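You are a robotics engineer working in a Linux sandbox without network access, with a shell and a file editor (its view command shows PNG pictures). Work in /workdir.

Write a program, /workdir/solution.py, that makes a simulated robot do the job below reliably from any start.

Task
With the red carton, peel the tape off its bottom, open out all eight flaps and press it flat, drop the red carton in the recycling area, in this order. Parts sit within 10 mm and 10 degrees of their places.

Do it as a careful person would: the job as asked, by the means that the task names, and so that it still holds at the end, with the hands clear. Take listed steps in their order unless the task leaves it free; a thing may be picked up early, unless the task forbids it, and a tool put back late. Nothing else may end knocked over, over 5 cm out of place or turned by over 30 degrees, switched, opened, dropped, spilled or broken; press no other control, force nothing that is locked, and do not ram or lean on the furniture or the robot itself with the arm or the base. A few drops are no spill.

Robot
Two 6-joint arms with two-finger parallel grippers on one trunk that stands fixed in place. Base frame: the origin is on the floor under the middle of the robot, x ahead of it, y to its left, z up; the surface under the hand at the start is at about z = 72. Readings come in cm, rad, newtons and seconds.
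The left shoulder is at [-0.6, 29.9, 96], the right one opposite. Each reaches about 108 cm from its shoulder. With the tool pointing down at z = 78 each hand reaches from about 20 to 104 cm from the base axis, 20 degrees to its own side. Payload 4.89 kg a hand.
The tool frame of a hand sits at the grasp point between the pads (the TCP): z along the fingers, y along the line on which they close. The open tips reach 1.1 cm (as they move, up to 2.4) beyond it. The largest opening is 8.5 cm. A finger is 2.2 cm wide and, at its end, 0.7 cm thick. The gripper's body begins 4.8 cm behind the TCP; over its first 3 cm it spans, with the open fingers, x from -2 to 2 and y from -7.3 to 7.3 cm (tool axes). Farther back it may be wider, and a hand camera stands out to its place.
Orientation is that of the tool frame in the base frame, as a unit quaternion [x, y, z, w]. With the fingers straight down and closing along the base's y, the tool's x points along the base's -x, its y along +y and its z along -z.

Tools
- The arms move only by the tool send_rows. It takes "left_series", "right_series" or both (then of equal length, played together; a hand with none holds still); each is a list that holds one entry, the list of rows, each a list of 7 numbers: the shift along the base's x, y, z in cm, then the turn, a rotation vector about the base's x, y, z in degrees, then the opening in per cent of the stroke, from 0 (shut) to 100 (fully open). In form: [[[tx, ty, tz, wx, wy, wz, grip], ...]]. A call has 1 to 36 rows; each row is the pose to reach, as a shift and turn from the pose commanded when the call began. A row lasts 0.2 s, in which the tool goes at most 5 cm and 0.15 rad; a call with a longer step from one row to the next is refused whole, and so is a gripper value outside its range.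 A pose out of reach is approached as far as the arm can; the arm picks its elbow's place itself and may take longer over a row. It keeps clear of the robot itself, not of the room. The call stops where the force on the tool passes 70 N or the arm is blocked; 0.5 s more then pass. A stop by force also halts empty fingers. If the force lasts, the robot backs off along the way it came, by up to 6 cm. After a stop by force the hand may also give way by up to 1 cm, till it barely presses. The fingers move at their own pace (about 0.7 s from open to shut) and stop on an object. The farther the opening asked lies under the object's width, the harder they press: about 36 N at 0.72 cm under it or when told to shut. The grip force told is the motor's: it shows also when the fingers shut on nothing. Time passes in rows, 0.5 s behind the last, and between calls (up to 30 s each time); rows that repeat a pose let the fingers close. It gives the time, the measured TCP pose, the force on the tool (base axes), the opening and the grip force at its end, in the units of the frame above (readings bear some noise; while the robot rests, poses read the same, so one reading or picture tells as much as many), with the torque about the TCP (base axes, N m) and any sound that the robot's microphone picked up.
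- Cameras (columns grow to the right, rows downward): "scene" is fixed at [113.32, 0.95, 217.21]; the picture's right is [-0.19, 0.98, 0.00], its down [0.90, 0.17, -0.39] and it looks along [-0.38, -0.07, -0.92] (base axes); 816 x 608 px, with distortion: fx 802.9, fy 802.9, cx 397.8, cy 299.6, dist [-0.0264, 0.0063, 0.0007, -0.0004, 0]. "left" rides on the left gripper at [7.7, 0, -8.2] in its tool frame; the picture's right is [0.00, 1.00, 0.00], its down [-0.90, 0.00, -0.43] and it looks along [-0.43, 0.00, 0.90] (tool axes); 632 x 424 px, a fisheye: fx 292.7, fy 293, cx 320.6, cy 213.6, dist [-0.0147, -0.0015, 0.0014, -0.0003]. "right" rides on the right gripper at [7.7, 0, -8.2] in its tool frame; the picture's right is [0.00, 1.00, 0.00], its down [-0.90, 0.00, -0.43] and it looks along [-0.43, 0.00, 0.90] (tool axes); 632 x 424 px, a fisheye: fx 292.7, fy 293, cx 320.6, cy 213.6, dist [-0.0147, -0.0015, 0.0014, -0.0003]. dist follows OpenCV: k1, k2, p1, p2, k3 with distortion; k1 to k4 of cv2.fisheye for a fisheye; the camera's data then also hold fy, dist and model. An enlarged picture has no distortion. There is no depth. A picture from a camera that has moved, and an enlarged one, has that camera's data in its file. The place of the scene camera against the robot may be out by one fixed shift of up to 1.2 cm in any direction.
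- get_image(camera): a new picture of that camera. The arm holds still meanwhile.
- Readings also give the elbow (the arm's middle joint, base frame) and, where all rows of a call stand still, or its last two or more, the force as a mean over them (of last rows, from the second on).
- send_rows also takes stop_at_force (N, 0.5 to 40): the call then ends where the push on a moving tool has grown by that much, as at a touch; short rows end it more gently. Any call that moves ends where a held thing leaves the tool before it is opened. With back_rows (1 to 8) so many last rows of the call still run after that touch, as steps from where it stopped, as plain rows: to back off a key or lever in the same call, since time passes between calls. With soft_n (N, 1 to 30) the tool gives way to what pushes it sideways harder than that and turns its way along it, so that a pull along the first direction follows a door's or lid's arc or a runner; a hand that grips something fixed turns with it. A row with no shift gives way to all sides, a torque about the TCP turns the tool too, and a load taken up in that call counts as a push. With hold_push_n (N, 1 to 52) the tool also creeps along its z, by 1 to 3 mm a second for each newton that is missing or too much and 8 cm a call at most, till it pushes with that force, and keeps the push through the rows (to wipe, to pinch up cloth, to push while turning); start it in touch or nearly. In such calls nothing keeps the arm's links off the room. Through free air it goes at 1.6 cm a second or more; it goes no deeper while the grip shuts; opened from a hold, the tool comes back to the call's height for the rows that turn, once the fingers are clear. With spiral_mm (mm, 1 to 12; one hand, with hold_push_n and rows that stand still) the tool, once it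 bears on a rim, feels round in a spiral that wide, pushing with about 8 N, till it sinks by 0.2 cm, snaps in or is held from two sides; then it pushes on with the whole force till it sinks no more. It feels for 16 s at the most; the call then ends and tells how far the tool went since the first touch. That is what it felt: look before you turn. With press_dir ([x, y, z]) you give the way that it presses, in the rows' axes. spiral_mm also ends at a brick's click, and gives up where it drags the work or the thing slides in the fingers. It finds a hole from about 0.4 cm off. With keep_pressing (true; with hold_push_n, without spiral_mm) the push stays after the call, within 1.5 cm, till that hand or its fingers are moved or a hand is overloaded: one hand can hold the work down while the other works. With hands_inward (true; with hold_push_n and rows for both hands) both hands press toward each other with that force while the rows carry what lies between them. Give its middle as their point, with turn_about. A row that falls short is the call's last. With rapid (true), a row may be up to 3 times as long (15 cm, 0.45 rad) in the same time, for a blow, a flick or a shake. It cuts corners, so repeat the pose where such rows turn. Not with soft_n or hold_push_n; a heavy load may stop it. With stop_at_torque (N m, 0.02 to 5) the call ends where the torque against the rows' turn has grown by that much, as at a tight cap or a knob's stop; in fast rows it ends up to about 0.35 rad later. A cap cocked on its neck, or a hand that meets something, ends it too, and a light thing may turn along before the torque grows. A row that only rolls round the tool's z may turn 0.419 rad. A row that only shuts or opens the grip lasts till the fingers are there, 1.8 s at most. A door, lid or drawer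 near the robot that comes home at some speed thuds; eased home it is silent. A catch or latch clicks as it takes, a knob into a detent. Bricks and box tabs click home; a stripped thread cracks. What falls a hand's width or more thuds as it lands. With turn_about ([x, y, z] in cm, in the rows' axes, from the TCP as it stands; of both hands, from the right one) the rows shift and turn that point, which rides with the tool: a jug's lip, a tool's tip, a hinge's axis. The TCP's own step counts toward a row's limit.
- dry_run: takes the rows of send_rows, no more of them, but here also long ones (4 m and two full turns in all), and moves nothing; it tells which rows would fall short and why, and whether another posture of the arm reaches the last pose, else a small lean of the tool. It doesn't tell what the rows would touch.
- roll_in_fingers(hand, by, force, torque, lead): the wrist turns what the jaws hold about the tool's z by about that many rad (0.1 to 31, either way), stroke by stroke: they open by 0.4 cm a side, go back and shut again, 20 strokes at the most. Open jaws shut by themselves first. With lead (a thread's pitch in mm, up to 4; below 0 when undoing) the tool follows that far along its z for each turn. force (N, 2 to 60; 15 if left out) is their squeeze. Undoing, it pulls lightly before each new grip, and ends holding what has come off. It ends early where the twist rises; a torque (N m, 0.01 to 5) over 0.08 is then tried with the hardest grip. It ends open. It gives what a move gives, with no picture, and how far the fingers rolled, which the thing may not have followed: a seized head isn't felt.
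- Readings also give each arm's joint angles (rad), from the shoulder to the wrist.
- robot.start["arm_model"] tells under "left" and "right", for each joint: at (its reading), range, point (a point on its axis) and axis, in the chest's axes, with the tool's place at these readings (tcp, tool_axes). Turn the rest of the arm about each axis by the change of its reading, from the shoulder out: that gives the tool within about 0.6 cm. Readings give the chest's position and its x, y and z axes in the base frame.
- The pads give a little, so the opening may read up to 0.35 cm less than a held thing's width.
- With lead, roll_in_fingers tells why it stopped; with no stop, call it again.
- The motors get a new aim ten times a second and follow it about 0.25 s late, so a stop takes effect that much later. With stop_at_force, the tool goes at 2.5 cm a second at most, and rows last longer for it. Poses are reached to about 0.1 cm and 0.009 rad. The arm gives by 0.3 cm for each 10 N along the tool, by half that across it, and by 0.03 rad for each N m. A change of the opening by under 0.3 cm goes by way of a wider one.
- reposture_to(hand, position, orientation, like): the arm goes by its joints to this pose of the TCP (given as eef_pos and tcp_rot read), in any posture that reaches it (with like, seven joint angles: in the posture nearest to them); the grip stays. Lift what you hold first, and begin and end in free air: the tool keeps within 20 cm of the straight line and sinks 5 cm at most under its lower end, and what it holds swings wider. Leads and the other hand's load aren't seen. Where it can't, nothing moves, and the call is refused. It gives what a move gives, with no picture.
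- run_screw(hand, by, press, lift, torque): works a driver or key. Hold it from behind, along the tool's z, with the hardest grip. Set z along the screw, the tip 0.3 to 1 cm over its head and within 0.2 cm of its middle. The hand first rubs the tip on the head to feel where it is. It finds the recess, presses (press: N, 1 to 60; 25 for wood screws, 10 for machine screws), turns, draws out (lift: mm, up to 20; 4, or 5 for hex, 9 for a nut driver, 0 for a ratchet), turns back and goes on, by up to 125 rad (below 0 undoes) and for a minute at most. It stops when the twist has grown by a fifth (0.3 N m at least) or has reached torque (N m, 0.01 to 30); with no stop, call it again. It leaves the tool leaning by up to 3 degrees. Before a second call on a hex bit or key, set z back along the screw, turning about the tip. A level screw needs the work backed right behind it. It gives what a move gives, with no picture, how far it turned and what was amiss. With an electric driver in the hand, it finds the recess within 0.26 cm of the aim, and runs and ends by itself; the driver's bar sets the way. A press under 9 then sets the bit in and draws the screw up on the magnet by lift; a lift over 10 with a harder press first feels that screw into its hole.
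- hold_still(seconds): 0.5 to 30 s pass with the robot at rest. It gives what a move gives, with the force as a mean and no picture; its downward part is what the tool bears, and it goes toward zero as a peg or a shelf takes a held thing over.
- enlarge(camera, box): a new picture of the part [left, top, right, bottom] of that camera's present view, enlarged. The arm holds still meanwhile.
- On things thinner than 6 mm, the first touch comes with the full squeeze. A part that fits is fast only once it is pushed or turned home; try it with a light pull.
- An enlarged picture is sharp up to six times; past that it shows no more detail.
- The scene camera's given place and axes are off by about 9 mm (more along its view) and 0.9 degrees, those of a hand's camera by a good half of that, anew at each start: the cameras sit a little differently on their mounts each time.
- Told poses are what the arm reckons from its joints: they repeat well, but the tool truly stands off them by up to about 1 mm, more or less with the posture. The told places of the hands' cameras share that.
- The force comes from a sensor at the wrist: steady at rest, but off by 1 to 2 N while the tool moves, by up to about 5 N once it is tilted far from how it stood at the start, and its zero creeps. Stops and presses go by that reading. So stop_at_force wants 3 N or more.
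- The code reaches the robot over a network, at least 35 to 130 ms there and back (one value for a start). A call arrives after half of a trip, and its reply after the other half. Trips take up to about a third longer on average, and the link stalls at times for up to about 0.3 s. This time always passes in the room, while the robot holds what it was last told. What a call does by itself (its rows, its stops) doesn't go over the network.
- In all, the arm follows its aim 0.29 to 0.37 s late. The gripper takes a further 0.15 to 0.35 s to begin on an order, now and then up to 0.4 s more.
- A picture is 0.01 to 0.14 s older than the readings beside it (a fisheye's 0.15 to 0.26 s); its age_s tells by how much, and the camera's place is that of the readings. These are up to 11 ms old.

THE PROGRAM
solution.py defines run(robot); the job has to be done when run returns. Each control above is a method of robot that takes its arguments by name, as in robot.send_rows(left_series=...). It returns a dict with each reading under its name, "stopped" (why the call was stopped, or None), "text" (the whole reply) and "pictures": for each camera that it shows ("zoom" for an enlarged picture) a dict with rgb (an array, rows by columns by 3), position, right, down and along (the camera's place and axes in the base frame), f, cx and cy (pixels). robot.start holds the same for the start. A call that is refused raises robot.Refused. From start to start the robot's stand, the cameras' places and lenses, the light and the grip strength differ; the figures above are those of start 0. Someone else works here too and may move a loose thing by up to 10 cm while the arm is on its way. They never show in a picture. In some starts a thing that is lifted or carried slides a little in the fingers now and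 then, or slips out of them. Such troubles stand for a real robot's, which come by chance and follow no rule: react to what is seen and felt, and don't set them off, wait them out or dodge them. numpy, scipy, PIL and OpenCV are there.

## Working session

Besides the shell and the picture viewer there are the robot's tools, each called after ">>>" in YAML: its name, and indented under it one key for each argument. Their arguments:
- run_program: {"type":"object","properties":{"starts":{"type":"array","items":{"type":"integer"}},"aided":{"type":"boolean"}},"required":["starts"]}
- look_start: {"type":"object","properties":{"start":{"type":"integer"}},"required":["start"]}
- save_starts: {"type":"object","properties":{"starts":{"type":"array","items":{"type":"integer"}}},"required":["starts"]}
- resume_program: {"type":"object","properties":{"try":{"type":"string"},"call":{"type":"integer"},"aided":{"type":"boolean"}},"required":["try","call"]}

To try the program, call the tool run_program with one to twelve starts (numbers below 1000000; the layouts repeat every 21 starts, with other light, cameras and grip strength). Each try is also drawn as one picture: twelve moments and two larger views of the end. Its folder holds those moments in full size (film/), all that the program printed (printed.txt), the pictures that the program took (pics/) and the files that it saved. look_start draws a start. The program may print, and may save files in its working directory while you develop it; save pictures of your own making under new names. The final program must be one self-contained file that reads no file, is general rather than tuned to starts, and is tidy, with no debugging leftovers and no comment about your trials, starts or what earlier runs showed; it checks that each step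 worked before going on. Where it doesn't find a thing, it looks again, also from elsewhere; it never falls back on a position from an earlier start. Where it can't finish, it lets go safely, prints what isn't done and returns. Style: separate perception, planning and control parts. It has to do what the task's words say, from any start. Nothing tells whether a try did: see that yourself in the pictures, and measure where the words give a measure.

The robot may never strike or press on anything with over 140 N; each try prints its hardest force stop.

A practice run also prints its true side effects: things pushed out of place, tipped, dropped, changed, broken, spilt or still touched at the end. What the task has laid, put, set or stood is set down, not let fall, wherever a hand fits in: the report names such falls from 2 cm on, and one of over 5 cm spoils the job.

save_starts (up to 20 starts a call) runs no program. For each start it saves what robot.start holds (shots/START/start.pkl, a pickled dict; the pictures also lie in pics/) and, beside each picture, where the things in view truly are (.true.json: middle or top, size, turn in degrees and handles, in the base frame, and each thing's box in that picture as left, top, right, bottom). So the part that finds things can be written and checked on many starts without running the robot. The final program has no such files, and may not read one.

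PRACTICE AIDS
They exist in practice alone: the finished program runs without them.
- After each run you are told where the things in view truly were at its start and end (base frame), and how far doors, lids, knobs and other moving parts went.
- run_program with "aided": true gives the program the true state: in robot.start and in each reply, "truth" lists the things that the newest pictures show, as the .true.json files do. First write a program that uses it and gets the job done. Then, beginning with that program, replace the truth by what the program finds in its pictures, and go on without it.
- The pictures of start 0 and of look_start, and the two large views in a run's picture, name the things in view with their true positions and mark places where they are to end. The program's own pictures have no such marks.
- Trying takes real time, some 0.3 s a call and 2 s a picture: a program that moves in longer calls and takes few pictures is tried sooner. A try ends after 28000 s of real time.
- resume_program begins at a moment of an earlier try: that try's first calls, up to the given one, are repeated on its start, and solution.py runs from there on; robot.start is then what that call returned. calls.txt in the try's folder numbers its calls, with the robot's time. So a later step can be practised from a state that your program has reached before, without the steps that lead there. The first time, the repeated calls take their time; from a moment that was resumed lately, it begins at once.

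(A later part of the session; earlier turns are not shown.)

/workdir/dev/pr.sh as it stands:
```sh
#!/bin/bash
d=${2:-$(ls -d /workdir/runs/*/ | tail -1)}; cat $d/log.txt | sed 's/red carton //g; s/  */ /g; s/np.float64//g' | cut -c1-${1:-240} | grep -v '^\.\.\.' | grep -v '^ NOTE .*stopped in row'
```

```bash
cd /workdir/dev; cat src/b_perception.py src/d_control.py
```

```text
# ============================================================ perception

# The red print, as rectangles of the panels: name, along, out.
RED_PRINT = (
    ("left", (0.0, 1.0), (0.15, 0.46)),
    ("right", (0.0, 1.0), (0.15, 0.46)),
    ("top left", (0.0, 1.0), (0.06, 0.74)),
    ("top right", (0.65, 1.0), (0.06, 0.5)),
    ("front", (0.02, 0.33), (0.06, 0.98)),
    ("front", (0.67, 0.98), (0.06, 0.98)),
    ("back", (0.02, 0.98), (0.06, 0.98)),
)
# Colours are judged by their warmth, log(red / blue), and redness, log(red / green),
# both counted from those of the grey table top.
CARD_WARMTH = 0.50
PRINT_REDNESS = 0.62
TABLE_WARMTH = 0.13
WORK_ZONE = (vec(30, -60), vec(115, 55))


def project(picture, points):
    """Pixels of points in the base frame; points out of view land outside the picture."""
    offset = points - picture["position"]
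    x, y, z = (offset @ picture[axis] for axis in ("right", "down", "along"))
    k = picture["dist"]
    if picture["model"] == "fisheye":
        r = np.hypot(x, y) + 1e-9
        t = np.arctan2(r, z)
        scale = t * (1 + k[0] * t**2 + k[1] * t**4 + k[2] * t**6 + k[3] * t**8) / r
        a, b, seen = x * scale, y * scale, t < 1.0
    else:
        a, b = x / np.maximum(z, 1e-3), y / np.maximum(z, 1e-3)
        r = a * a + b * b
        scale, seen = 1 + k[0] * r + k[1] * r**2 + k[4] * r**3, r < 1.0
        a, b = (a * scale + 2 * k[2] * a * b + k[3] * (r + 2 * a * a),
                b * scale + k[2] * (r + 2 * b * b) + 2 * k[3] * a * b)
    pixels = np.stack([picture["f"] * a + picture["cx"], picture["fy"] * b + picture["cy"]], -1)
    return np.where(seen[..., None], pixels, -10).astype(np.float32)


def arm_spheres(reading, hand):
    """Spheres (centre, radius) that cover an arm, to keep it out of the pictures."""
    tcp = vec(*reading[hand + "_eef_pos"])
    x, y, z = Rotation.from_quat(reading[hand + "_tcp_rot"]).as_matrix().T
    half = reading[hand + "_gripper_width"] / 2
    tip = 2.4 - 1.3 * half / 4.25
    wrist, elbow = tcp - 26 * z, vec(*reading[hand + "_elbow"])
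    links = [(tcp - 10 * z, tcp - 20 * z, 5.0), (wrist, wrist, 8.0), (wrist - 6 * z, elbow, 12.0)]
    for side in (y, -y):
        knuckle = tcp + (tip - 4.8) * z + (half + 1.7) * side
        links += [(tcp + (tip - 0.6) * z + (half + 0.4) * side, knuckle - side, 1.5),
                  (knuckle, tcp - 8 * z + 5.5 * side, 2.1),
                  (knuckle - side, tcp - 7 * z + side, 2.2)]
    return [(a + t * (b - a), radius) for a, b, radius in links for t in np.linspace(0, 1, 9)]


class Photo:
    """A picture, read as colour measures along any lines of sight."""

    def __init__(self, picture, reading, known_grey=None):
        self.picture = {key: np.array(value) if isinstance(value, list) else value
                        for key, value in picture.items()}
        self.position = self.picture["position"]
        self.spheres = arm_spheres(reading, "left") + arm_spheres(reading, "right")
        self.spheres = [(c - self.position, r) for c, r in self.spheres]
        self.image = cv2.GaussianBlur(picture["rgb"].astype(np.float32), (0, 0), 0.8)
        self.grey = np.zeros(2)
        greys = [grey for grey in (self.table_grey(), known_grey) if grey is not None]
        # Whatever hides the table is warmer than it, so the coolest reading is the true one.
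        self.grey = min(greys, key=lambda grey: grey[0], default=self.grey)

    def table_grey(self):
        warmth, redness, seen = self.sample(plane_grid((62, 108), (-45, 35), 1.0))
        if seen.sum() < 300:
            return None
        table = seen & (warmth <= np.median(warmth[seen]))
        return vec(np.median(warmth[table]), np.median(redness[table]))

    def sample(self, points):
        """Warmth, redness and whether the view is clear, toward a grid of points."""
        pixels = project(self.picture, points)
        rgb = cv2.remap(self.image, pixels, None, cv2.INTER_LINEAR, borderValue=(-1e4,) * 3)
        seen = rgb.max(axis=-1) > 8
        rays = (points - self.position).astype(np.float32)
        rays /= np.linalg.norm(rays, axis=-1, keepdims=True)
        for centre, radius in self.spheres:
            if centre @ centre > 1.5 * radius**2:
                seen &= rays @ centre.astype(np.float32) < np.sqrt(centre @ centre - radius**2)
        red, green, blue = np.moveaxis(np.log(np.maximum(rgb, 0) + 1), -1, 0)
        return red - blue - self.grey[0], red - green - self.grey[1], seen


def plane_grid(xs, ys, step, z=TABLE_Z):
    x, y = np.meshgrid(np.arange(*xs, step), np.arange(*ys, step), indexing="ij")
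    return np.stack([x, y, np.full(x.shape, z)], -1)


class View:
    """The part of a photo around a target, redrawn as by a pinhole camera aimed at it."""

    def __init__(self, photo, target, size=360, radius=42.0):
        self.position = photo.position
        self.axes = frame(target - self.position, photo.picture["right"])
        self.size = size
        self.focal = size / 2 / min(radius / np.linalg.norm(target - self.position), 1.3)
        a, b = np.meshgrid(*[(np.arange(size) - size / 2) / self.focal] * 2)
        rays = np.stack([a, b, np.ones_like(a)], -1) @ self.axes.T
        warmth, redness, seen = photo.sample(self.position + rays)
        self.card = (np.clip((warmth - CARD_WARMTH) / 0.08, -1, 1) * seen).astype(np.float32)
        self.red = (np.clip((redness - PRINT_REDNESS) / 0.2 + 0.5, 0, 1) * seen).astype(np.float32)

    def draw(self, quads):
        """The mask that these quadrilaterals of the base frame cover."""
        local = (quads - self.position) @ self.axes
        pixels = local[..., :2] / np.maximum(local[..., 2:], 2.0) * self.focal + self.size / 2
        mask = np.zeros((self.size, self.size), np.uint8)
        for quad in np.round(pixels * 16).astype(np.int32):
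            cv2.fillConvexPoly(mask, quad, 1, shift=4)
        return mask

    def masks(self, panels, prints):
        normals = np.cross(prints[:, 1] - prints[:, 0], prints[:, 3] - prints[:, 0])
        facing = np.sum(normals * (self.position - prints[:, 0]), axis=1) > 0
        return self.draw(panels), self.draw(prints[facing])


def masked_sum(values, mask):
    return cv2.mean(values, mask)[0] * cv2.countNonZero(mask)


def outline(carton):
    """The carton's twelve panels and its red print, in its own axes."""
    panels = [carton.patch(name) for name in WALLS + TOP_FLAPS + BOTTOM_FLAPS]
    return np.array(panels), np.array([carton.patch(*zone) for zone in RED_PRINT])


def placed(carton, shape):
    return [quads @ carton.axes.T + carton.origin for quads in shape]


def match(views, carton, shape=None):
    """How much card the carton's outline covers, and how much red its print."""
    quads = placed(carton, shape or outline(carton))
    total = 0.0
    for view in views:
        card, red = view.masks(*quads)
        total += masked_sum(view.card, card) + 2 * masked_sum(view.red, red)
    return total


def agreement(views, carton):
    """From 0 to 1: how well the carton explains the card and the red in and near its outline."""
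    quads = placed(carton, outline(carton))
    hit, missed, red_hit, red_near = np.zeros(4)
    for view in views:
        card, red = view.masks(*quads)
        near = cv2.dilate(card, np.ones((view.size // 14,) * 2, np.uint8))
        hit += masked_sum(np.maximum(view.card, 0), card)
        missed += masked_sum(np.maximum(-view.card, 0), card)
        missed += masked_sum(np.maximum(view.card, 0), near - card)
        red_hit += masked_sum(view.red, red)
        red_near += masked_sum(view.red, near)
    return hit / (hit + missed + 1) * min(1.0, red_hit / (0.65 * red_near + 30))


def climb(score, carton, steps):
    """Shift and turn the carton, in ever finer steps, till it scores best."""
    best = score(carton)
    for step in steps:
        for _ in range(12):
            start = best
            for move in np.vstack([np.diag([1, 1, 3]), -np.diag([1, 1, 3])]) * step:
                trial = carton.moved(move[:2], move[2])
                value = score(trial)
                if value > best:
                    carton, best = trial, value
            if best == start:
                break
    return carton


def fit_place(views, carton, steps):
    shape = outline(carton)
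    return climb(lambda trial: match(views, trial, shape), carton, steps)


def fit_flaps(views, carton, names, changes):
    """Bend each named flap by whichever of these angles matches best, the least if in doubt."""
    for name in names:
        angles = carton.flaps[name] + vec(*changes)
        trials = [carton.bent({name: angle}) for angle in angles if -100 <= angle <= 125]
        carton = max(trials, key=lambda trial: match(views, trial)
                     - 0.3 * abs(trial.flaps[name] - carton.flaps[name]))
    return carton


def fit_carton(views, carton, flaps):
    """Refine a guess of the carton's place and of the named flaps."""
    for steps, spread in (((3, 1.5), 90), ((1.5, 0.7), 30), ((0.6, 0.3), 12)):
        carton = fit_place(views, carton, steps)
        carton = fit_flaps(views, carton, flaps, np.linspace(-spread, spread, 9))
    return fit_place(views, carton, (0.3, 0.12))


def red_spot(photos, height):
    """The middle of the red that shows in the work zone, taken to be at this height."""
    grid = plane_grid(*zip(*WORK_ZONE), 0.5, TABLE_Z + height)
    for photo in photos:
        _, redness, seen = photo.sample(grid)
        red = seen & (redness > PRINT_REDNESS + 0.15)
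        crowd = cv2.blur(red.astype(np.float32), (60, 60))
        peak = grid[np.unravel_index(crowd.argmax(), crowd.shape)]
        red &= np.linalg.norm(grid - peak, axis=-1) < 28
        if red.sum() > 60:
            return grid[red].mean(axis=0)
    return None


def search_carton(photos, shapes, flaps):
    """Find the carton anywhere in the work zone, in one of the given shapes."""
    found = []
    for shape in shapes:
        spot = red_spot(photos, 1.0 if shape.shear else 14.0)
        if spot is None:
            continue
        rough = [View(photo, spot, size=110, radius=50.0) for photo in photos]
        guesses = [fit_place(rough, replace(shape, x=spot[0], y=spot[1], heading=heading), (4, 2))
                   for heading in range(0, 360, 30)]
        guesses.sort(key=lambda guess: -match(rough, guess))
        best = max((fit_carton(rough, guess, flaps) for guess in guesses[:3]),
                   key=lambda guess: match(rough, guess))
        found.append(track_carton(photos, best, flaps))
    return max(found, key=lambda pair: pair[1], default=(None, 0.0))


def track_carton(photos, guess, flaps):
    """The carton near where it is expected, and how well the pictures agree with it."""
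    target = guess.middle + UP * (0.0 if guess.shear else 10.0)
    views = [View(photo, target) for photo in photos]
    carton = fit_carton(views, guess, flaps)
    return replace(carton, heading=carton.heading % 360), agreement(views, carton)


class WallPrint:
    """The print on the lying carton's upper wall, noted while the carton's place is known exactly."""

    def __init__(self, photo, carton):
        self.points = plane_grid((5, LENGTH - 0.5), (1, HEIGHT - 1), 0.15, TOP_FACE)[..., [0, 2, 1]]
        self.redness, self.seen = self.read(photo, carton)

    def read(self, photo, carton):
        _, redness, seen = photo.sample(self.points @ carton.axes.T + carton.origin)
        return redness, seen

    def likeness(self, photo, carton):
        redness, seen = self.read(photo, carton)
        both = seen & self.seen
        return np.corrcoef(redness[both], self.redness[both])[0, 1] if both.mean() > 0.2 else 0.0

    def follow(self, photo, guess):
        """The carton where its print now shows, or the guess if it isn't recognised."""
        def score(trial):
            return self.likeness(photo, trial)

        carton = climb(score, guess, (0.8, 0.4, 0.2, 0.1, 0.04))
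        return carton if score(carton) > 0.7 else guess


def flap_openness(photo, carton, name):
    """From -1 to 1: whether the picture shows this bottom flap shut or open."""
    view = View(photo, carton.at(LENGTH / 2, 0, 0), radius=30.0)
    carton = fit_flaps([view], carton.bent({name: 0.0}), ("top right", "top left"), range(-90, 91, 15))
    opened, shut = (view.draw(placed(trial, outline(trial))[0]).astype(np.float32)
                    for trial in (carton, carton.bent({name: 90.0})))
    evidence = (opened - shut) * view.card
    return evidence.sum() / (np.abs(evidence).sum() + 50)


def find_table(photo):
    """The table, from its near and its left edge against the floor; None if they don't show."""
    step, inward, along = 0.25, 16, 100
    grid = plane_grid((40, 115), (-15, 65), step)
    warmth, _, seen = photo.sample(grid)
    grey = np.clip((TABLE_WARMTH - warmth) / 0.06, -1, 1) * (seen & (warmth < CARD_WARMTH))
    # Two strips inside the corner should be grey, and the two beside them should not.
    near, left = np.zeros((2, along + inward, along + inward), np.float32)
    near[:inward, :along], near[inward:2 * inward, :along] = -1, 1
    left[inward:, along:], left[inward:, along - inward:along] = -1, 1
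    scores = [cv2.matchTemplate(grey.astype(np.float32), strips, cv2.TM_CCORR) / np.abs(strips).sum()
              for strips in (near, left)]
    best = np.unravel_index(np.argmax(sum(scores)), scores[0].shape)
    if min(score[best] for score in scores) < 0.35:
        return None
    return Table(grid[best[0] + inward, best[1] + along] - vec(step, step, 0) / 2)


# =============================================================== control

class Setback(Exception):
    """A step did not go as planned."""


def require(condition, trouble):
    if not condition:
        raise Setback(trouble)


def rotation_between(start, end):
    return Rotation.from_matrix(end @ start.T).as_rotvec()


def interpolate(start, waypoints, step, swing):
    """Rows through the waypoints, no farther apart than a step (cm) and a swing (degrees)."""
    rows = []
    for end in waypoints:
        shift, spin = end.position - start.position, rotation_between(start.axes, end.axes)
        count = int(max(np.linalg.norm(shift) / step, np.degrees(np.linalg.norm(spin)) / swing) + 0.999)
        for k in np.linspace(0, 1, max(count, 1) + 1)[1:]:
            axes = Rotation.from_rotvec(spin * k).as_matrix() @ start.axes
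            rows.append(Tool(start.position + shift * k, axes, end.grip))
        start = end
    return rows


class Hands:
    """Moves the hands through tool poses given in the base frame, and reads their senses."""

    MAX_ROWS = 36

    def __init__(self, robot):
        self.robot, self.reading = robot, robot.start
        self.aim, self.strength, self.grey = {}, {}, {}
        for hand in ARM_BASES:
            self.aim[hand] = Tool(None, None, OPEN * min(self.width(hand) / (2 * HALF_STROKE), 1))
            self.resync(hand)

    def position(self, hand):
        return vec(*self.reading[hand + "_eef_pos"])

    def force(self, hand):
        return vec(*self.reading[hand + "_contact_force"])

    def width(self, hand):
        return self.reading[hand + "_gripper_width"]

    def squeeze(self, hand):
        return self.reading[hand + "_grip_force"]

    def photo(self, camera):
        picture = self.robot.get_image(camera=camera)["pictures"][camera]
        photo = Photo(picture, self.reading, self.grey.get(camera))
        self.grey[camera] = photo.grey
        return photo

    def resync(self, hand):
        """Take the measured pose for the commanded one."""
        axes = Rotation.from_quat(self.reading[hand + "_tcp_rot"]).as_matrix()
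        self.aim[hand] = Tool(self.position(hand), axes, self.aim[hand].grip)

    def send(self, rows, **options):
        """Play rows for one hand or both; returns why they were cut short, or None."""
        count = max(map(len, rows.values()))
        rows = {hand: way + way[-1:] * (count - len(way)) for hand, way in rows.items()}
        for first in range(0, count, self.MAX_ROWS):
            part = {hand: way[first:first + self.MAX_ROWS] for hand, way in rows.items()}
            series = {hand + "_series": [[self.as_row(hand, tool) for tool in way]]
                      for hand, way in part.items()}
            self.reading = self.robot.send_rows(**series, **options)
            self.aim.update({hand: way[-1] for hand, way in part.items()})
            stop = self.reading["stopped"] or ("out of reach" if "short by" in self.reading["text"] else None)
            if stop or "hold_push_n" in options:
                for hand in rows:
                    self.resync(hand)
            if stop:
                return stop
        return None

    def as_row(self, hand, tool):
        spin = np.degrees(rotation_between(self.aim[hand].axes, tool.axes))
        return [float(value) for value in (*(tool.position - self.aim[hand].position), *spin, tool.grip)]

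    def attempt(self, hand, waypoints, step=4.0, swing=7.5, **options):
        return self.send({hand: interpolate(self.aim[hand], waypoints, step, swing)}, **options)

    def move(self, hand, waypoints, step=4.0, swing=7.5, **options):
        stop = self.attempt(hand, waypoints, step, swing, **options)
        require(not stop, f"the {hand} hand was stopped: {stop}")

    def travel(self, **goals):
        """Through free air: up to a safe height, across, and down to each hand's goal."""
        rows = {}
        for hand, goal in goals.items():
            start = self.aim[hand]
            rows[hand] = interpolate(start, [overhead(hand, start), overhead(hand, goal), goal], 4.0, 7.5)
        stop = self.send(rows)
        require(not stop, f"a hand was stopped on its way: {stop}")

    def set_grip(self, hand, grip):
        self.move(hand, [self.aim[hand]._replace(grip=grip)])
        if grip == SHUT:
            self.strength[hand] = max(self.strength.get(hand, 0), self.squeeze(hand))

    def clamp(self, hand, tool):
        """Shut at this pose, again if the first squeeze comes out weak; returns the width held."""
        self.move(hand, [tool._replace(grip=SHUT)] * 6)
        for _ in range(3):
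            if self.squeeze(hand) > max(0.7 * self.strength.get(hand, 0), 9):
                break
            self.set_grip(hand, 10 + self.width(hand) / (2 * HALF_STROKE) * OPEN)
            self.set_grip(hand, SHUT)
        return self.width(hand)

    def feel(self, hand, goal, force, step):
        """Go toward the goal till the hand meets something; returns whether it did."""
        stop = self.attempt(hand, [goal], step, stop_at_force=force)
        require(not stop or "force" in stop, f"the {hand} hand was stopped: {stop}")
        return bool(stop)

    def push(self, hand, force, rows=6, **options):
        """Creep along the fingers till they push with this force."""
        self.move(hand, [self.aim[hand]] * rows, hold_push_n=force, **options)

    def land(self, hand, contact, force, rows=6, **options):
        """Come down gently on a surface expected at the contact pose, and push on it."""
        self.move(hand, [shifted(contact, 4 * UP)])
        self.feel(hand, shifted(contact, 0.3 * UP), 8, 0.5)
        self.push(hand, force, rows, **options)
        return self.position(hand)[2] - contact.position[2]

    def lift_off(self, hand, height=4.0):
        self.move(hand, [shifted(self.aim[hand], UP * height)] * 2)
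        self.resync(hand)

    def withdraw(self, hand):
        """Let go and back out along the fingers, as far as the arm can."""
        self.resync(hand)
        tool = self.aim[hand]._replace(grip=max(self.aim[hand].grip, 45))
        self.attempt(hand, [tool] * 4 + [shifted(tool, -18 * tool.axes[:, 2])], 2.0)
        self.attempt(hand, [overhead(hand, self.aim[hand])])

    def reposture(self, hand, tool, joints):
        self.reading = self.robot.reposture_to(
            hand=hand, position=tool.position.tolist(), like=np.radians(joints).tolist(),
            orientation=Rotation.from_matrix(tool.axes).as_quat().tolist())
        self.resync(hand)
        require(not self.reading["stopped"], f"the {hand} arm was stopped: {self.reading['stopped']}")
```

```bash
cd /workdir/dev; cat aid.py; cat lg.sh; cat sub.py; cat fk.py; ls; ls ../runs | tail -20
```

```text
# ---------------- dev aid
import pickle, traceback, time as _time
np.set_printoptions(precision=2, suppress=True, linewidth=200)
SUBST = globals().get('SUBST', False)
_A = {'photos': [], 'n': 0, 'T': {}, 'job': None, 'calls': 0}


def _truth_carton(T):
    flaps = {n[11:-5]: t['now'] for n, t in T.items() if n.startswith('red carton') and n.endswith('flap')}
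    for n, v in (('red carton side panel', -9.65), ('red carton far side panel', 9.65)):
        if n in T:
            t = T[n]; w = unit(t['axis']); u = unit(vec(*t['centre']) - t['pivot']); u = turn(w, -np.sign(v) * 0.66) @ u
            R = frame(w, u); O = vec(*t['centre']) - R @ vec(13.25, v, 8.8); a = t['now']; s, c = sin_cos(a)
            if v > 0: O = O - R @ vec(19 * s, 19 * (c - 1), 0)
            lying = R[2, 1] > 0.7
            m = O + R @ (vec((LENGTH + WIDTH * s) / 2, -9.8, 8.8) if lying else vec(13.25, 0, 0))
            tilt = np.degrees(np.arccos(np.clip(R[2, 1] if lying else R[2, 2], -1, 1)))
            return Carton(m[0], m[1], heading_of(R[:, 0]) % 360, lying, a, {**SHUT_CARTON, **flaps}), tilt, m[2], flaps
    return None, 0, 0, flaps


def _fl(f):
    return ' '.join('%s%s%.0f' % (k[0].upper(), k.split()[1][0], f[k]) for k in TOP_FLAPS + BOTTOM_FLAPS if k in f)


def _desc(c):
    return 'None' if c is None else '(%.2f,%.2f,%.1f)%s sh%.0f' % (c.x, c.y, c.heading, 'L' if c.lying else 'U', c.shear)


def _where():
    return '/'.join(x.name for x in traceback.extract_stack() if x.name in vars(Job) and x.name != 'persist' or x.name in ('land', 'feel', 'clamp', 'travel', 'push'))[-46:]


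class _Spy:
    def __init__(s, r):
        s.r = r; s.start = r.start; s.Refused = r.Refused

    def __getattr__(s, k):
        def f(**kw):
            o = getattr(s.r, k)(**kw); _A['calls'] += 1
            if k == 'get_image':
                _A['T'].update({t['name']: t for t in o.get('truth') or []})
            else:
                hs = [h for h in ('left', 'right') if h + '_series' in kw or kw.get('hand') == h]
                print('%d t%.0f %s' % (_A['calls'], o['time'], _where()), *['%s%s F%s w%.2f g%.0f' % (h[0], vec(*o[h + '_eef_pos']), np.round(vec(*o[h + '_contact_force']), 1), o[h + '_gripper_width'], o[h + '_grip_force']) for h in hs], ('STOP ' + o['stopped']) if o['stopped'] else '', 'SHORT' if 'short by' in o['text'] else '', 'SOUND ' + o['text'].split('sound')[-1][:80].replace('\n', ' ') if 'sound' in o['text'] else '')
            return o
        return f


_photo0 = Hands.photo
def _photo(s, camera):
    ph = _photo0(s, camera); p = ph.picture
    _A['photos'].append((camera, {**p, 'rgb': cv2.imencode('.png', p['rgb'])[1]}, {**{k: v for k, v in s.reading.items() if k != 'pictures'}, 'grey': ph.grey}))
    return ph
Hands.photo = _photo


def _dump(tag, **more):
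    _A['n'] += 1
    pickle.dump(dict(tag=tag, photos=_A['photos'], T=_A['T'], **more), open('see%02d.pkl' % _A['n'], 'wb')); _A['photos'] = []


def _asdict(c):
    return c and dict(vars(c))


_see0 = Job.see
def _see(s, cameras, shapes, flaps):
    _A['T'] = {}; _A['photos'] = []; t0 = _time.process_time(); prior = s.carton
    c = _see0(s, cameras, shapes, flaps); dt = _time.process_time() - t0
    if _A['aided'] and len(cameras) == 1: s.hands.robot.get_image(camera='scene')
    t, tilt, z, fl = _truth_carton(_A['T'])
    _dump(_where(), prior=_asdict(prior), est=_asdict(c), true=_asdict(t), shapes=[_asdict(x) for x in shapes], flaps=flaps)
    print('## see%02d %s %.1fs fit%.2f est %s %s' % (_A['n'], _where(), dt, _A.get('fit', 0), _desc(c), _fl({k: c.flaps[k] for k in flaps}) if c else ''))
    if t: print('##    true %s tilt%.0f z%.1f %s' % (_desc(t), tilt, z, _fl(fl)), ('err %.2f %.2f %.1f' % (c.x - t.x, c.y - t.y, wrap(c.heading - t.heading))) if c else '')
    if SUBST and t and (c is None or not near(c, t, 1.5, 3) or any(abs(c.flaps[k] - fl[k]) > 30 for k in flaps if k in fl)):
        print('##    SUBSTITUTED'); c = replace(t, shear=FLAT_SHEAR if t.shear > 45 else 0.0, flaps={**(prior or t).flaps, **fl})
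    return c
Job.see = _see

_agree0 = agreement
def agreement(v, c):
    _A['fit'] = _agree0(v, c); return _A['fit']

_ft0 = find_table
def find_table(p):
    t = _ft0(p); _dump('table'); a = _A['T'].get('recycling area')
    print('## table', t and t.corner, a and vec(*a['top']) - vec(29, -27.5, 0))
    if SUBST and a and (t is None or np.linalg.norm(t.recycling_area - a['top']) > 2): t = Table(vec(*a['top']) - vec(29, -27.5, 0))
    return t


_fo0 = flap_openness
def flap_openness(p, c, name):
    e = _fo0(p, c, name); t, tilt, z, fl = _truth_carton(_A['T'])
    _A['photos'] = _A['photos'][-1:]; _dump('flap', prior=_asdict(c), name=name, true=_asdict(t))
    print('## see%02d flap %s %.2f' % (_A['n'], name, e), _desc(t), _fl(fl)); _A['T'] = {}
    return e


def _peek(job, tag):
    if not _A['aided']: return
    _A['T'] = {}
    for c in ('scene', 'right'): job.hands.robot.get_image(camera=c)
    t, tilt, z, fl = _truth_carton(_A['T'])
    tp = _A['T'].get('red carton tape length', {})
    print('## after', tag, 'model', _desc(job.carton), 'true', _desc(t), 'tilt%.0f z%.1f' % (tilt, z), _fl(fl), 'tape', tp.get('centre'), tp.get('now'))


def _wrapstep(n):
    f0 = getattr(Job, n)
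    def g(s, *a, **k):
        try: return f0(s, *a, **k)
        finally: _peek(s, n)
    g.__name__ = n; setattr(Job, n, g)
for _n in ('tip_over', 'slide', 'square_up', 'put_tape_aside', 'open_top', 'fold_flat', 'press_flat', 'carry'):
    if hasattr(Job, _n): _wrapstep(_n)

_run0 = run
def run(robot):
    _A['aided'] = bool(robot.start.get('truth'))
    import contextlib
    with open('log.txt', 'w') as f, contextlib.redirect_stdout(f):
        try: _run0(_Spy(robot))
        except Exception: print(traceback.format_exc()[-1500:])
    print(''.join(l[:150].rstrip() + '\n' for l in open('log.txt') if l.startswith(('Setback', 'Not done', 'The red')) or 'Error' in l))


_fw0 = WallPrint.follow
def _fw(s, photo, guess):
    t0 = _time.process_time(); _A['T'] = {} if not _A['aided'] else _A['T']
    c = _fw0(s, photo, guess); t = _truth_carton(_A['T'])[0]
    print('## follow %.2fs like %.3f' % (_time.process_time() - t0, s.likeness(photo, c)), _desc(guess), '->', _desc(c), 'true', _desc(t))
    return c
WallPrint.follow = _fw
#!/bin/bash
# usage: lg.sh RUN_startS  -> short log
d=/workdir/runs/$1; ./pr.sh ${2:-170} $d | grep -E '^##|STOP|SHORT|SOUND|Not done|Setback|Error|error|Trace' | sed 's/stopped in row//; s/: the force on the tool changed by.*/ force/' | grep -v 'square_up/feel\|aside/feel'
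def sub(f,a,b):
    import glob
    f=glob.glob('/workdir/dev/src/'+f+'*')[0]
    s=open(f).read(); assert s.count(a)==1,(f,a,s.count(a)); open(f,'w').write(s.replace(a,b))
import fake,sys,numpy as np
from fake import Fake
ns={'__name__':'sol'}; import types; m=types.ModuleType('sol'); sys.modules['sol']=m; ns=m.__dict__
SRC=(''.join(open('/workdir/dev/src/'+f).read() for f in('a_geometry.py','b_perception.py','c_planning.py','d_control.py','e_job.py'))); exec(SRC,ns)
g=m; vec=g.vec
def go(st,d=(0,0,0),verbose=False,e=(0,0,0),retry=False):
    exec(SRC,ns)
    f=Fake(st,verbose); off=f.off; f.start['stopped']=None
    J,H=g.Job,g.Hands
    def see(s,cams,shapes,flaps):
        if s.carton is None: return g.Carton(72.23+off[0]+d[0],-20.35+off[1]+d[1],2.8+d[2]).bent({'top left':27})
        return s.carton.bent({k:0 for k in g.BOTTOM_FLAPS if flaps==g.BOTTOM_FLAPS})
    J.see=see; H.photo=lambda s,c:None; g.find_table=lambda p:g.Table(vec(59.5,39.5,72)+off); g.red_spot=lambda p,h:vec(72+d[0],-20+d[1],80)+off
    H.clamp=lambda s,h,t:(s.move(h,[t._replace(grip=0)]),0.5)[1]; H.width=lambda s,h:8.54 if not hasattr(s,'aim') or len(s.aim)<2 else 0.3
    def feel(s,h,goal,force,step):
        if force==4: goal=goal._replace(position=(goal.position+s.aim[h].position)/2)
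        s.attempt(h,[goal],step); return force==4
    H.feel=feel
    S={'pin':False,'seen':{}}
    J.pinned=lambda s:S['pin']
    hd=J.hold_down; J.hold_down=lambda s:(setattr(s,'carton',s.carton.moved(e[:2],e[2])),hd(s),S.update(pin=True))
    def fo(p,c,n):
        S['seen'][n]=S['seen'].get(n,0)+1; return S['seen'][n]>(2 if retry else 1)
    g.flap_openness=fo
    g.WallPrint=lambda p,c:types.SimpleNamespace(follow=lambda p,c:c)
    tk=J.take_across; J.take_across=lambda s,a,b:(setattr(H,'width',lambda s,h:0.7),tk(s,a,b))[1]
    o=f.send_rows
    def sr(**k):
        import traceback,io,contextlib
        b=io.StringIO()
        with contextlib.redirect_stdout(b): r=o(**k)
        if b.getvalue(): print('/'.join('%s:%d'%(x.name,x.lineno) for x in traceback.extract_stack() if x.filename=='<string>' and x.name not in('send','attempt','move','run'))[-34:].ljust(34),b.getvalue().strip())
        return r
    f.send_rows=sr; g.run(f); print('time',round(f.t),'calls',f.n)
if __name__=='__main__':
    for st in sys.argv[1:]: print('START',st); go(int(st))
L.py
P.py
aid.py
aidlite.py
base.py
base2.py
build.sh
cam.py
cl.py
e1.py
e2.py
e3.py
e4.py
e5.py
e6.py
e7.py
ed.py
exp.py
exp0.py
fake.py
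fk.py
flap2d.py
flapsim.py
grip3d.py
kin.py
last.sh
lg.sh
lib0.py
mont.py
pr.sh
scan.py
src
src_with_top
srch.py
srch2.py
srch3.py
srch4.py
srch5.py
srch6.py
srch7.py
sub.py
subst.py
t.py
tp.py
x.py
034_start11
035_start15
036_start15
037_start15
038_start15
039_start15
040_start15
041_start12
042_start15
042_start20
042_start3
042_start4
043_start20
044_start20
045_start15
045_start20
045_start21
045_start22
046_start23
047_start23
```

```bash
cd /workdir/dev; ./lg.sh 045_start21 190 | tail -42; sed -n '/fold_flat/,$p' ../runs/045_start21/log.txt | cut -c1-150 | head -70
```

```text
## after tip_over model (68.88,-18.38,137.0)L sh0 true (68.60,-18.40,137.0)L sh0 tilt0 z72.0 Tf-55 Tr51 Tb-30 Tl-22 Bf90 Br90 Bb90 Bl90 tape [62.6, -24.8, 81.8] -0.1
## see05 peel_tape/secure/locate 0.3s fit0.90 est (67.78,-18.50,137.0)L sh0 Tf-54 Tr48 Tb-28 Tl-18
## true (68.66,-18.45,137.0)L sh-0 tilt0 z72.0 Tb-30 Tl-22 Bl90 err -0.88 -0.04 -0.0
## see06 peel_tape/secure/hold_down/still_there 0.2s fit0.93 est (67.95,-18.62,137.0)L sh0 
## true (68.66,-18.45,137.0)L sh-0 tilt0 z72.0 Tf-55 Tb-30 Tl-22 Br90 Bl90 err -0.70 -0.16 -0.0
## after square_up model (68.84,-18.38,137.0)L sh0 true (68.60,-18.40,137.0)L sh-0 tilt0 z72.0 Tf-55 Tb-30 Tl-20 Br90 Bb90 Bl90 tape [59.8, -22.3, 81.8] 0.5
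## follow 0.14s like 0.999 (68.84,-18.38,137.0)L sh0 -> (68.84,-18.38,137.0)L sh0 true (68.60,-18.40,137.0)L sh-0
86 t164 peel_tape/peel_bottom/put_tape_aside r[ 48.93 -92.01 74.71] F[-0.6 0.7 1.6] w0.03 g13 STOP  8 (right hand) force
## after put_tape_aside model (68.84,-18.38,137.0)L sh0 true (68.69,-18.58,137.0)L sh-1 tilt0 z72.0 Tf-54 Tr48 Tb-29 Tl0 Bf93 Br84 Bb92 Bl84 tape [55.3, -77.7, 74.4] 1.1
## follow 0.24s like 0.999 (68.84,-18.38,137.0)L sh0 -> (69.04,-18.64,137.1)L sh0 true (68.69,-18.58,137.0)L sh-1
## see07 flap bottom left -0.74 (68.69,-18.58,137.0)L sh-1 Tf-54 Tr47 Tb-29 Tl3 Bf93 Br84 Bb92 Bl84
## follow 0.15s like 0.999 (69.04,-18.64,137.1)L sh0 -> (69.04,-18.64,137.1)L sh0 true (68.70,-18.59,137.0)L sh-1
## see08 flap bottom left 0.61 (68.69,-18.58,137.0)L sh-1 Tf-54 Tr47 Tb-29 Tl8 Bf93 Br75 Bb92 Bl-4
## follow 0.15s like 0.999 (69.04,-18.64,137.1)L sh0 -> (69.04,-18.64,137.1)L sh0 true (68.69,-18.58,137.0)L sh-1
## see09 flap bottom right -0.83 (68.69,-18.58,137.0)L sh-1 Tf-54 Tr47 Tb-29 Tl9 Bf93 Br75 Bb92 Bl-4
## follow 0.17s like 0.999 (69.04,-18.64,137.1)L sh0 -> (69.04,-18.64,137.1)L sh0 true (68.70,-18.59,137.0)L sh-1
## see10 flap bottom right 0.79 (68.70,-18.59,137.0)L sh-1 Tf-54 Tr46 Tb-29 Tl13 Bf92 Br9 Bb93 Bl-3
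## follow 0.14s like 0.999 (69.04,-18.64,137.1)L sh0 -> (69.04,-18.64,137.1)L sh0 true (68.69,-18.58,137.0)L sh-1
## see11 flap bottom front -0.70 (68.69,-18.58,137.0)L sh-1 Tf-54 Tr46 Tb-29 Tl13 Bf92 Br10 Bb93 Bl-3
## follow 0.16s like 0.999 (69.04,-18.64,137.1)L sh0 -> (69.04,-18.64,137.1)L sh0 true (68.69,-18.58,137.0)L sh-1
## see12 flap bottom front 0.94 (68.69,-18.58,137.0)L sh-1 Tf-54 Tr46 Tb-29 Tl15 Bf-5 Br4 Bb93 Bl-4
## follow 0.15s like 0.999 (69.04,-18.64,137.1)L sh0 -> (69.04,-18.64,137.1)L sh0 true (68.69,-18.58,137.0)L sh-1
## see13 flap bottom back -0.66 (68.69,-18.58,137.0)L sh-1 Tf-54 Tr46 Tb-29 Tl15 Bf-5 Br5 Bb93 Bl-4
## follow 0.16s like 0.998 (69.04,-18.64,137.1)L sh0 -> (69.04,-18.60,137.1)L sh0 true (68.70,-18.59,137.0)L sh-1
## see14 flap bottom back 0.98 (68.69,-18.58,137.0)L sh-1 Tf-54 Tr46 Tb-29 Tl16 Bf-5 Br4 Bb-5 Bl-4
## see15 fold_flat/locate 0.2s fit0.98 est (61.58,-12.68,136.8)L sh88 Tf-24
## after fold_flat model (61.58,-12.68,136.8)L sh88 true None tilt0 z0.0 tape None None
## see16 press_flat/locate 0.2s fit0.98 est (61.58,-12.68,136.8)L sh88 Tf-24
## after press_flat model (61.58,-12.68,136.8)L sh88 true (62.25,-12.43,137.0)L sh88 tilt0 z71.9 Tf-0 Tr0 Tb-0 Tl0 Bf-0 Br0 Bl0 tape None None
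## see17 put_away/bring/locate 0.1s fit0.98 est (61.58,-12.80,136.8)L sh88 
## see18 put_away/bring/slide/still_there 0.1s fit0.98 est (61.58,-12.50,136.8)L sh88 
## true (62.25,-12.43,137.0)L sh88 tilt0 z71.9 Tf-0 Tr0 Tl0 Bf-0 Br0 Bl0 err -0.67 -0.07 -0.3
## after slide model (68.10,-16.78,132.0)L sh88 true (68.73,-16.16,132.2)L sh88 tilt0 z71.9 Tf-1 Tr1 Tl0 Bf-0 Br0 Bl-0 tape None None
## see19 put_away/bring/locate 0.2s fit0.97 est (67.92,-16.36,132.4)L sh88 
## see20 put_away/carry/still_there 0.1s fit0.98 est (67.74,-16.24,132.4)L sh88 
## true (68.73,-16.16,132.2)L sh88 tilt0 z71.9 Tf-1 Tr1 Tb-0 Tl0 Bf-0 Br0 Bl-0 err -0.99 -0.08 0.2
## after carry model (76.62,11.62,180.0)L sh88 true (77.10,12.39,180.6)L sh88 tilt0 z72.0 Tb-0 Bl0 tape None None
## see21 push_home/bring/locate 0.1s fit0.96 est (76.80,11.92,180.4)L sh88 
## see22 push_home/bring/slide/still_there 0.2s fit0.97 est (76.92,11.92,180.7)L sh88 
## true (77.00,12.31,180.6)L sh88 tilt0 z71.9 Tf-2 Tr2 Tl0 Bf-0 Br0 Bl0 err -0.08 -0.38 0.1
## after slide model (88.38,11.62,180.0)L sh88 true (88.70,12.01,180.6)L sh88 tilt0 z71.9 Tf-2 Tr1 Tl0 Bf-0 Br0 Bl-0 tape None None
## see23 push_home/bring/locate 0.1s fit0.96 est (88.67,11.62,180.9)L sh88 
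126 t238 fold_flat/travel r[ 51.18 -33.27 124.  ] F[ 0.2  1.  -0.3] w8.49 g0   
127 t240 fold_flat/push l[ 63.68 -13.08  93.94] F[-0.4 -0.1 12.7] w0.00 g11   
128 t247 fold_flat l[53.   -3.12 86.55] F[0.3 0.3 0.3] w0.00 g17   
129 t249 fold_flat l[52.99 -3.11 94.51] F[ 0.2  0.4 -0.2] w0.00 g17   
130 t254 fold_flat/locate/travel l[ 51.03   9.41 118.16] F[0.4 2.4 0.8] w8.53 g0 r[ 58.32 -25.29 117.47] F[-0.1  0.5 -0.1] w8.49 g0   
## see15 fold_flat/locate 0.2s fit0.98 est (61.58,-12.68,136.8)L sh88 Tf-24
## after fold_flat model (61.58,-12.68,136.8)L sh88 true None tilt0 z0.0  tape None None
135 t256 press_flat/locate/travel l[ 50.53   9.33 117.84] F[0.7 2.4 0.6] w8.53 g0 r[ 57.13 -24.72 117.47] F[ 0.1  0.3 -0.3] w8.49 g0   
## see16 press_flat/locate 0.2s fit0.98 est (61.58,-12.68,136.8)L sh88 Tf-24
138 t259 press_flat/travel r[ 71.66 -17.66  90.29] F[0.1 0.1 0.2] w0.00 g16   
139 t261 press_flat r[ 78.38 -10.47  79.07] F[-0.3  0.2  0.1] w0.00 g16   
140 t262 press_flat/land r[ 78.84 -10.02  79.23] F[-0.4  0.   0. ] w0.00 g16   
141 t264 press_flat/land/feel r[ 78.83 -10.02  75.57] F[-0.1  0.3  0.4] w0.00 g16   
142 t266 press_flat/land/push r[78.86 -9.98 75.23] F[-8.2 -2.6 24.6] w0.00 g12   
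143 t267 press_flat r[ 78.87 -10.03  77.98] F[-0.4  0.  -0.2] w0.00 g16   
144 t269 press_flat/land r[70.39 -2.86 79.28] F[-0.1  0.4 -0.1] w0.00 g17   
145 t271 press_flat/land/feel r[70.4  -2.87 75.55] F[-0.3  0.   0.3] w0.00 g16   
146 t273 press_flat/land/push r[70.39 -2.87 75.41] F[-7.4 -3.3 24.7] w0.00 g11   
147 t274 press_flat r[70.38 -2.89 78.24] F[-0.2  0.4 -0.1] w0.00 g16   
148 t276 press_flat/land r[ 59.2  -10.44  79.29] F[-0.4  0.2  0. ] w0.00 g17   
149 t278 press_flat/land/feel r[ 59.18 -10.42  75.54] F[-0.5  0.2  0. ] w0.00 g16   
150 t280 press_flat/land/push r[ 59.2  -10.43  75.46] F[-6.7 -3.2 24.3] w0.00 g11   
151 t281 press_flat r[ 59.2  -10.44  78.43] F[-0.2  0.4  0. ] w0.00 g16   
152 t283 press_flat/land r[ 72.36 -22.8   79.25] F[-0.5  0.3  0.1] w0.00 g16   
153 t285 press_flat/land/feel r[ 72.36 -22.8   75.57] F[-0.4  0.1  0.4] w0.00 g16   
154 t287 press_flat/land/push r[ 72.35 -22.78  75.19] F[-8.5 -1.6 24.4] w0.00 g11   
155 t288 press_flat r[ 72.34 -22.75  78.04] F[-0.4  0.1 -0.1] w0.00 g16   
156 t290 press_flat/land r[ 59.94 -30.13  79.23] F[-0.4  0.2  0.1] w0.00 g17   
157 t292 press_flat/land/feel r[ 59.97 -30.13  75.6 ] F[-0.2  0.2  0.2] w0.00 g17   
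158 t294 press_flat/land/push r[ 59.98 -30.12  75.23] F[-6.6 -0.7 24.4] w0.00 g12   
159 t295 press_flat r[ 59.99 -30.12  78.29] F[-0.3  0.1 -0.1] w0.00 g17   
160 t297 press_flat/land r[ 51.2  -21.93  79.26] F[-0.1  0.4 -0.1] w0.00 g16   
161 t299 press_flat/land/feel r[ 51.16 -21.9   75.6 ] F[-0.3  0.4  0.5] w0.00 g16   
162 t301 press_flat/land/push r[ 51.16 -21.9   75.4 ] F[-6.5 -1.5 25. ] w0.00 g11   
163 t302 press_flat r[ 51.22 -21.92  78.47] F[-0.5  0.3 -0.1] w0.00 g16   
## after press_flat model (61.58,-12.68,136.8)L sh88 true (62.25,-12.43,137.0)L sh88 tilt0 z71.9 Tf-0 Tr0 Tb-0 Tl0 Bf-0 Br0 Bl0 tape None None
166 t306 put_away/bring/locate/travel l[ 50.54   9.32 117.81] F[0.4 2.4 0.7] w8.53 g0 r[ 57.04 -24.72 117.55] F[-0.3  0.5 -0.4] w8.49 g0   
## see17 put_away/bring/locate 0.1s fit0.98 est (61.58,-12.80,136.8)L sh88 
169 t309 put_away/bring/slide/travel r[ 61.54 -12.75  86.05] F[-0.2  0.1  0.5] w8.49 g0   
## see18 put_away/bring/slide/still_there 0.1s fit0.98 est (61.58,-12.50,136.8)L sh88 
##    true (62.25,-12.43,137.0)L sh88 tilt0 z71.9 Tf-0 Tr0 Tl0 Bf-0 Br0 Bl0 err -0.67 -0.07 -0.3
172 t310 put_away/bring/slide/land r[ 61.56 -12.76  78.07] F[-0.3  0.2  0. ] w8.49 g0   
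173 t312 put_away/bring/slide/land/feel r[ 61.55 -12.78  74.32] F[-0.4  0.1  0.3] w8.49 g0   
174 t314 put_away/bring/slide/land/push r[ 61.53 -12.76  74.15] F[-3.8 -1.1 12.7] w8.56 g1   
175 t317 put_away/bring/slide r[ 68.02 -16.6   74.11] F[-5.4  3.  12. ] w8.59 g1   
176 t318 put_away/bring/slide r[ 68.11 -16.82  77.58] F[ 0.   0.2 -0.4] w8.53 g0   
## after slide model (68.10,-16.78,132.0)L sh88 true (68.73,-16.16,132.2)L sh88 tilt0 z71.9 Tf-1 Tr1 Tl0 Bf-0 Br0 Bl-0 tape None None
179 t322 put_away/bring/locate/travel l[ 51.56   9.51 118.69] F[0.6 2.8 1. ] w8.53 g0 r[ 59.82 -26.33 117.5 ] F[-0.1  0.9 -0.3] w8.53 g0   
## see19 put_away/bring/locate 0.2s fit0.97 est (67.92,-16.36,132.4)L sh88 
182 t325 put_away/carry/travel l[ 53.74   4.17 111.72] F[-0.3  0.8  0.4] w0.00 g17   
183 t326 put_away/carry l[ 53.75   4.18 111.72] F[0.1 0.4 0.4] w0.00 g17   
184 t330 put_away/carry l[ 53.77   2.12 107.74] F[0.4 3.2 1.8] w0.00 g17   
185 t334 put_away/carry l[49.77  3.6  72.67] F[0.5 4.6 2.6] w5.08 g0   
## see20 put_away/carry/still_there 0.1s fit0.98 est (67.74,-16.24,132.4)L sh88 
##    true (68.73,-16.16,132.2)L sh88 tilt0 z71.9 Tf-1 Tr1 Tb-0 Tl0 Bf-0 Br0 Bl-0 err -0.99 -0.08 0.2
188 t338 put_away/carry/feel l[53.82 -0.88 72.65] F[0.3 4.8 2.8] w5.08 g0   
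189 t339 put_away/carry/take_across l[53.82 -0.88 72.65] F[0.2 4.7 2.7] w2.57 g0   
190 t342 put_away/carry/take_across/clamp l[53.82 -0.88 72.66] F[0.6 4.7 3.2] w0.68 g20   
191 t343 put_away/carry/take_across l[53.8  -0.84 76.65] F[0.7 5.  0.7] w0.68 g21   
192 t348 put_away/carry/take_across l[55.66 11.66 76.63] F[-0.1  1.5  1.1] w0.68 g21   
193 t350 put_away/carry/take_across l[55.69 11.6  72.73] F[0.2 1.4 1.8] w0.68 g21   
194 t352 put_away/carry l[55.69 11.58 72.73] F[-0.2  1.1  3. ] w8.53 g0   
195 t357 put_away/carry l[ 52.65   8.7  106.73] F[0.2 0.8 2.1] w8.53 g0   
196 t361 put_away/carry l[ 48.06   8.59 110.  ] F[-0.2  0.5  0.4] w8.53 g0   
## after carry model (76.62,11.62,180.0)L sh88 true (77.10,12.39,180.6)L sh88 tilt0 z72.0 Tb-0 Bl0 tape None None
199 t364 push_home/bring/locate/travel l[ 55.73  16.4  117.29] F[0.4 1.  1.1] w8.53 g0 r[ 58.85 -23.58 121.51] F[ 0.   0.4 -0.8] w8.49 g0   
## see21 push_home/bring/locate 0.1s fit0.96 est (76.80,11.92,180.4)L sh88 
202 t367 push_home/bring/slide/travel l[66.75  8.92 86.03] F[-0.1  0.5  0.3] w8.53 g0   
## see22 push_home/bring/slide/still_there 0.2s fit0.97 est (76.92,11.92,180.7)L sh88 
##    true (77.00,12.31,180.6)L sh88 tilt0 z71.9 Tf-2 Tr2 Tl0 Bf-0 Br0 Bl0 err -0.08 -0.38 0.1
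```

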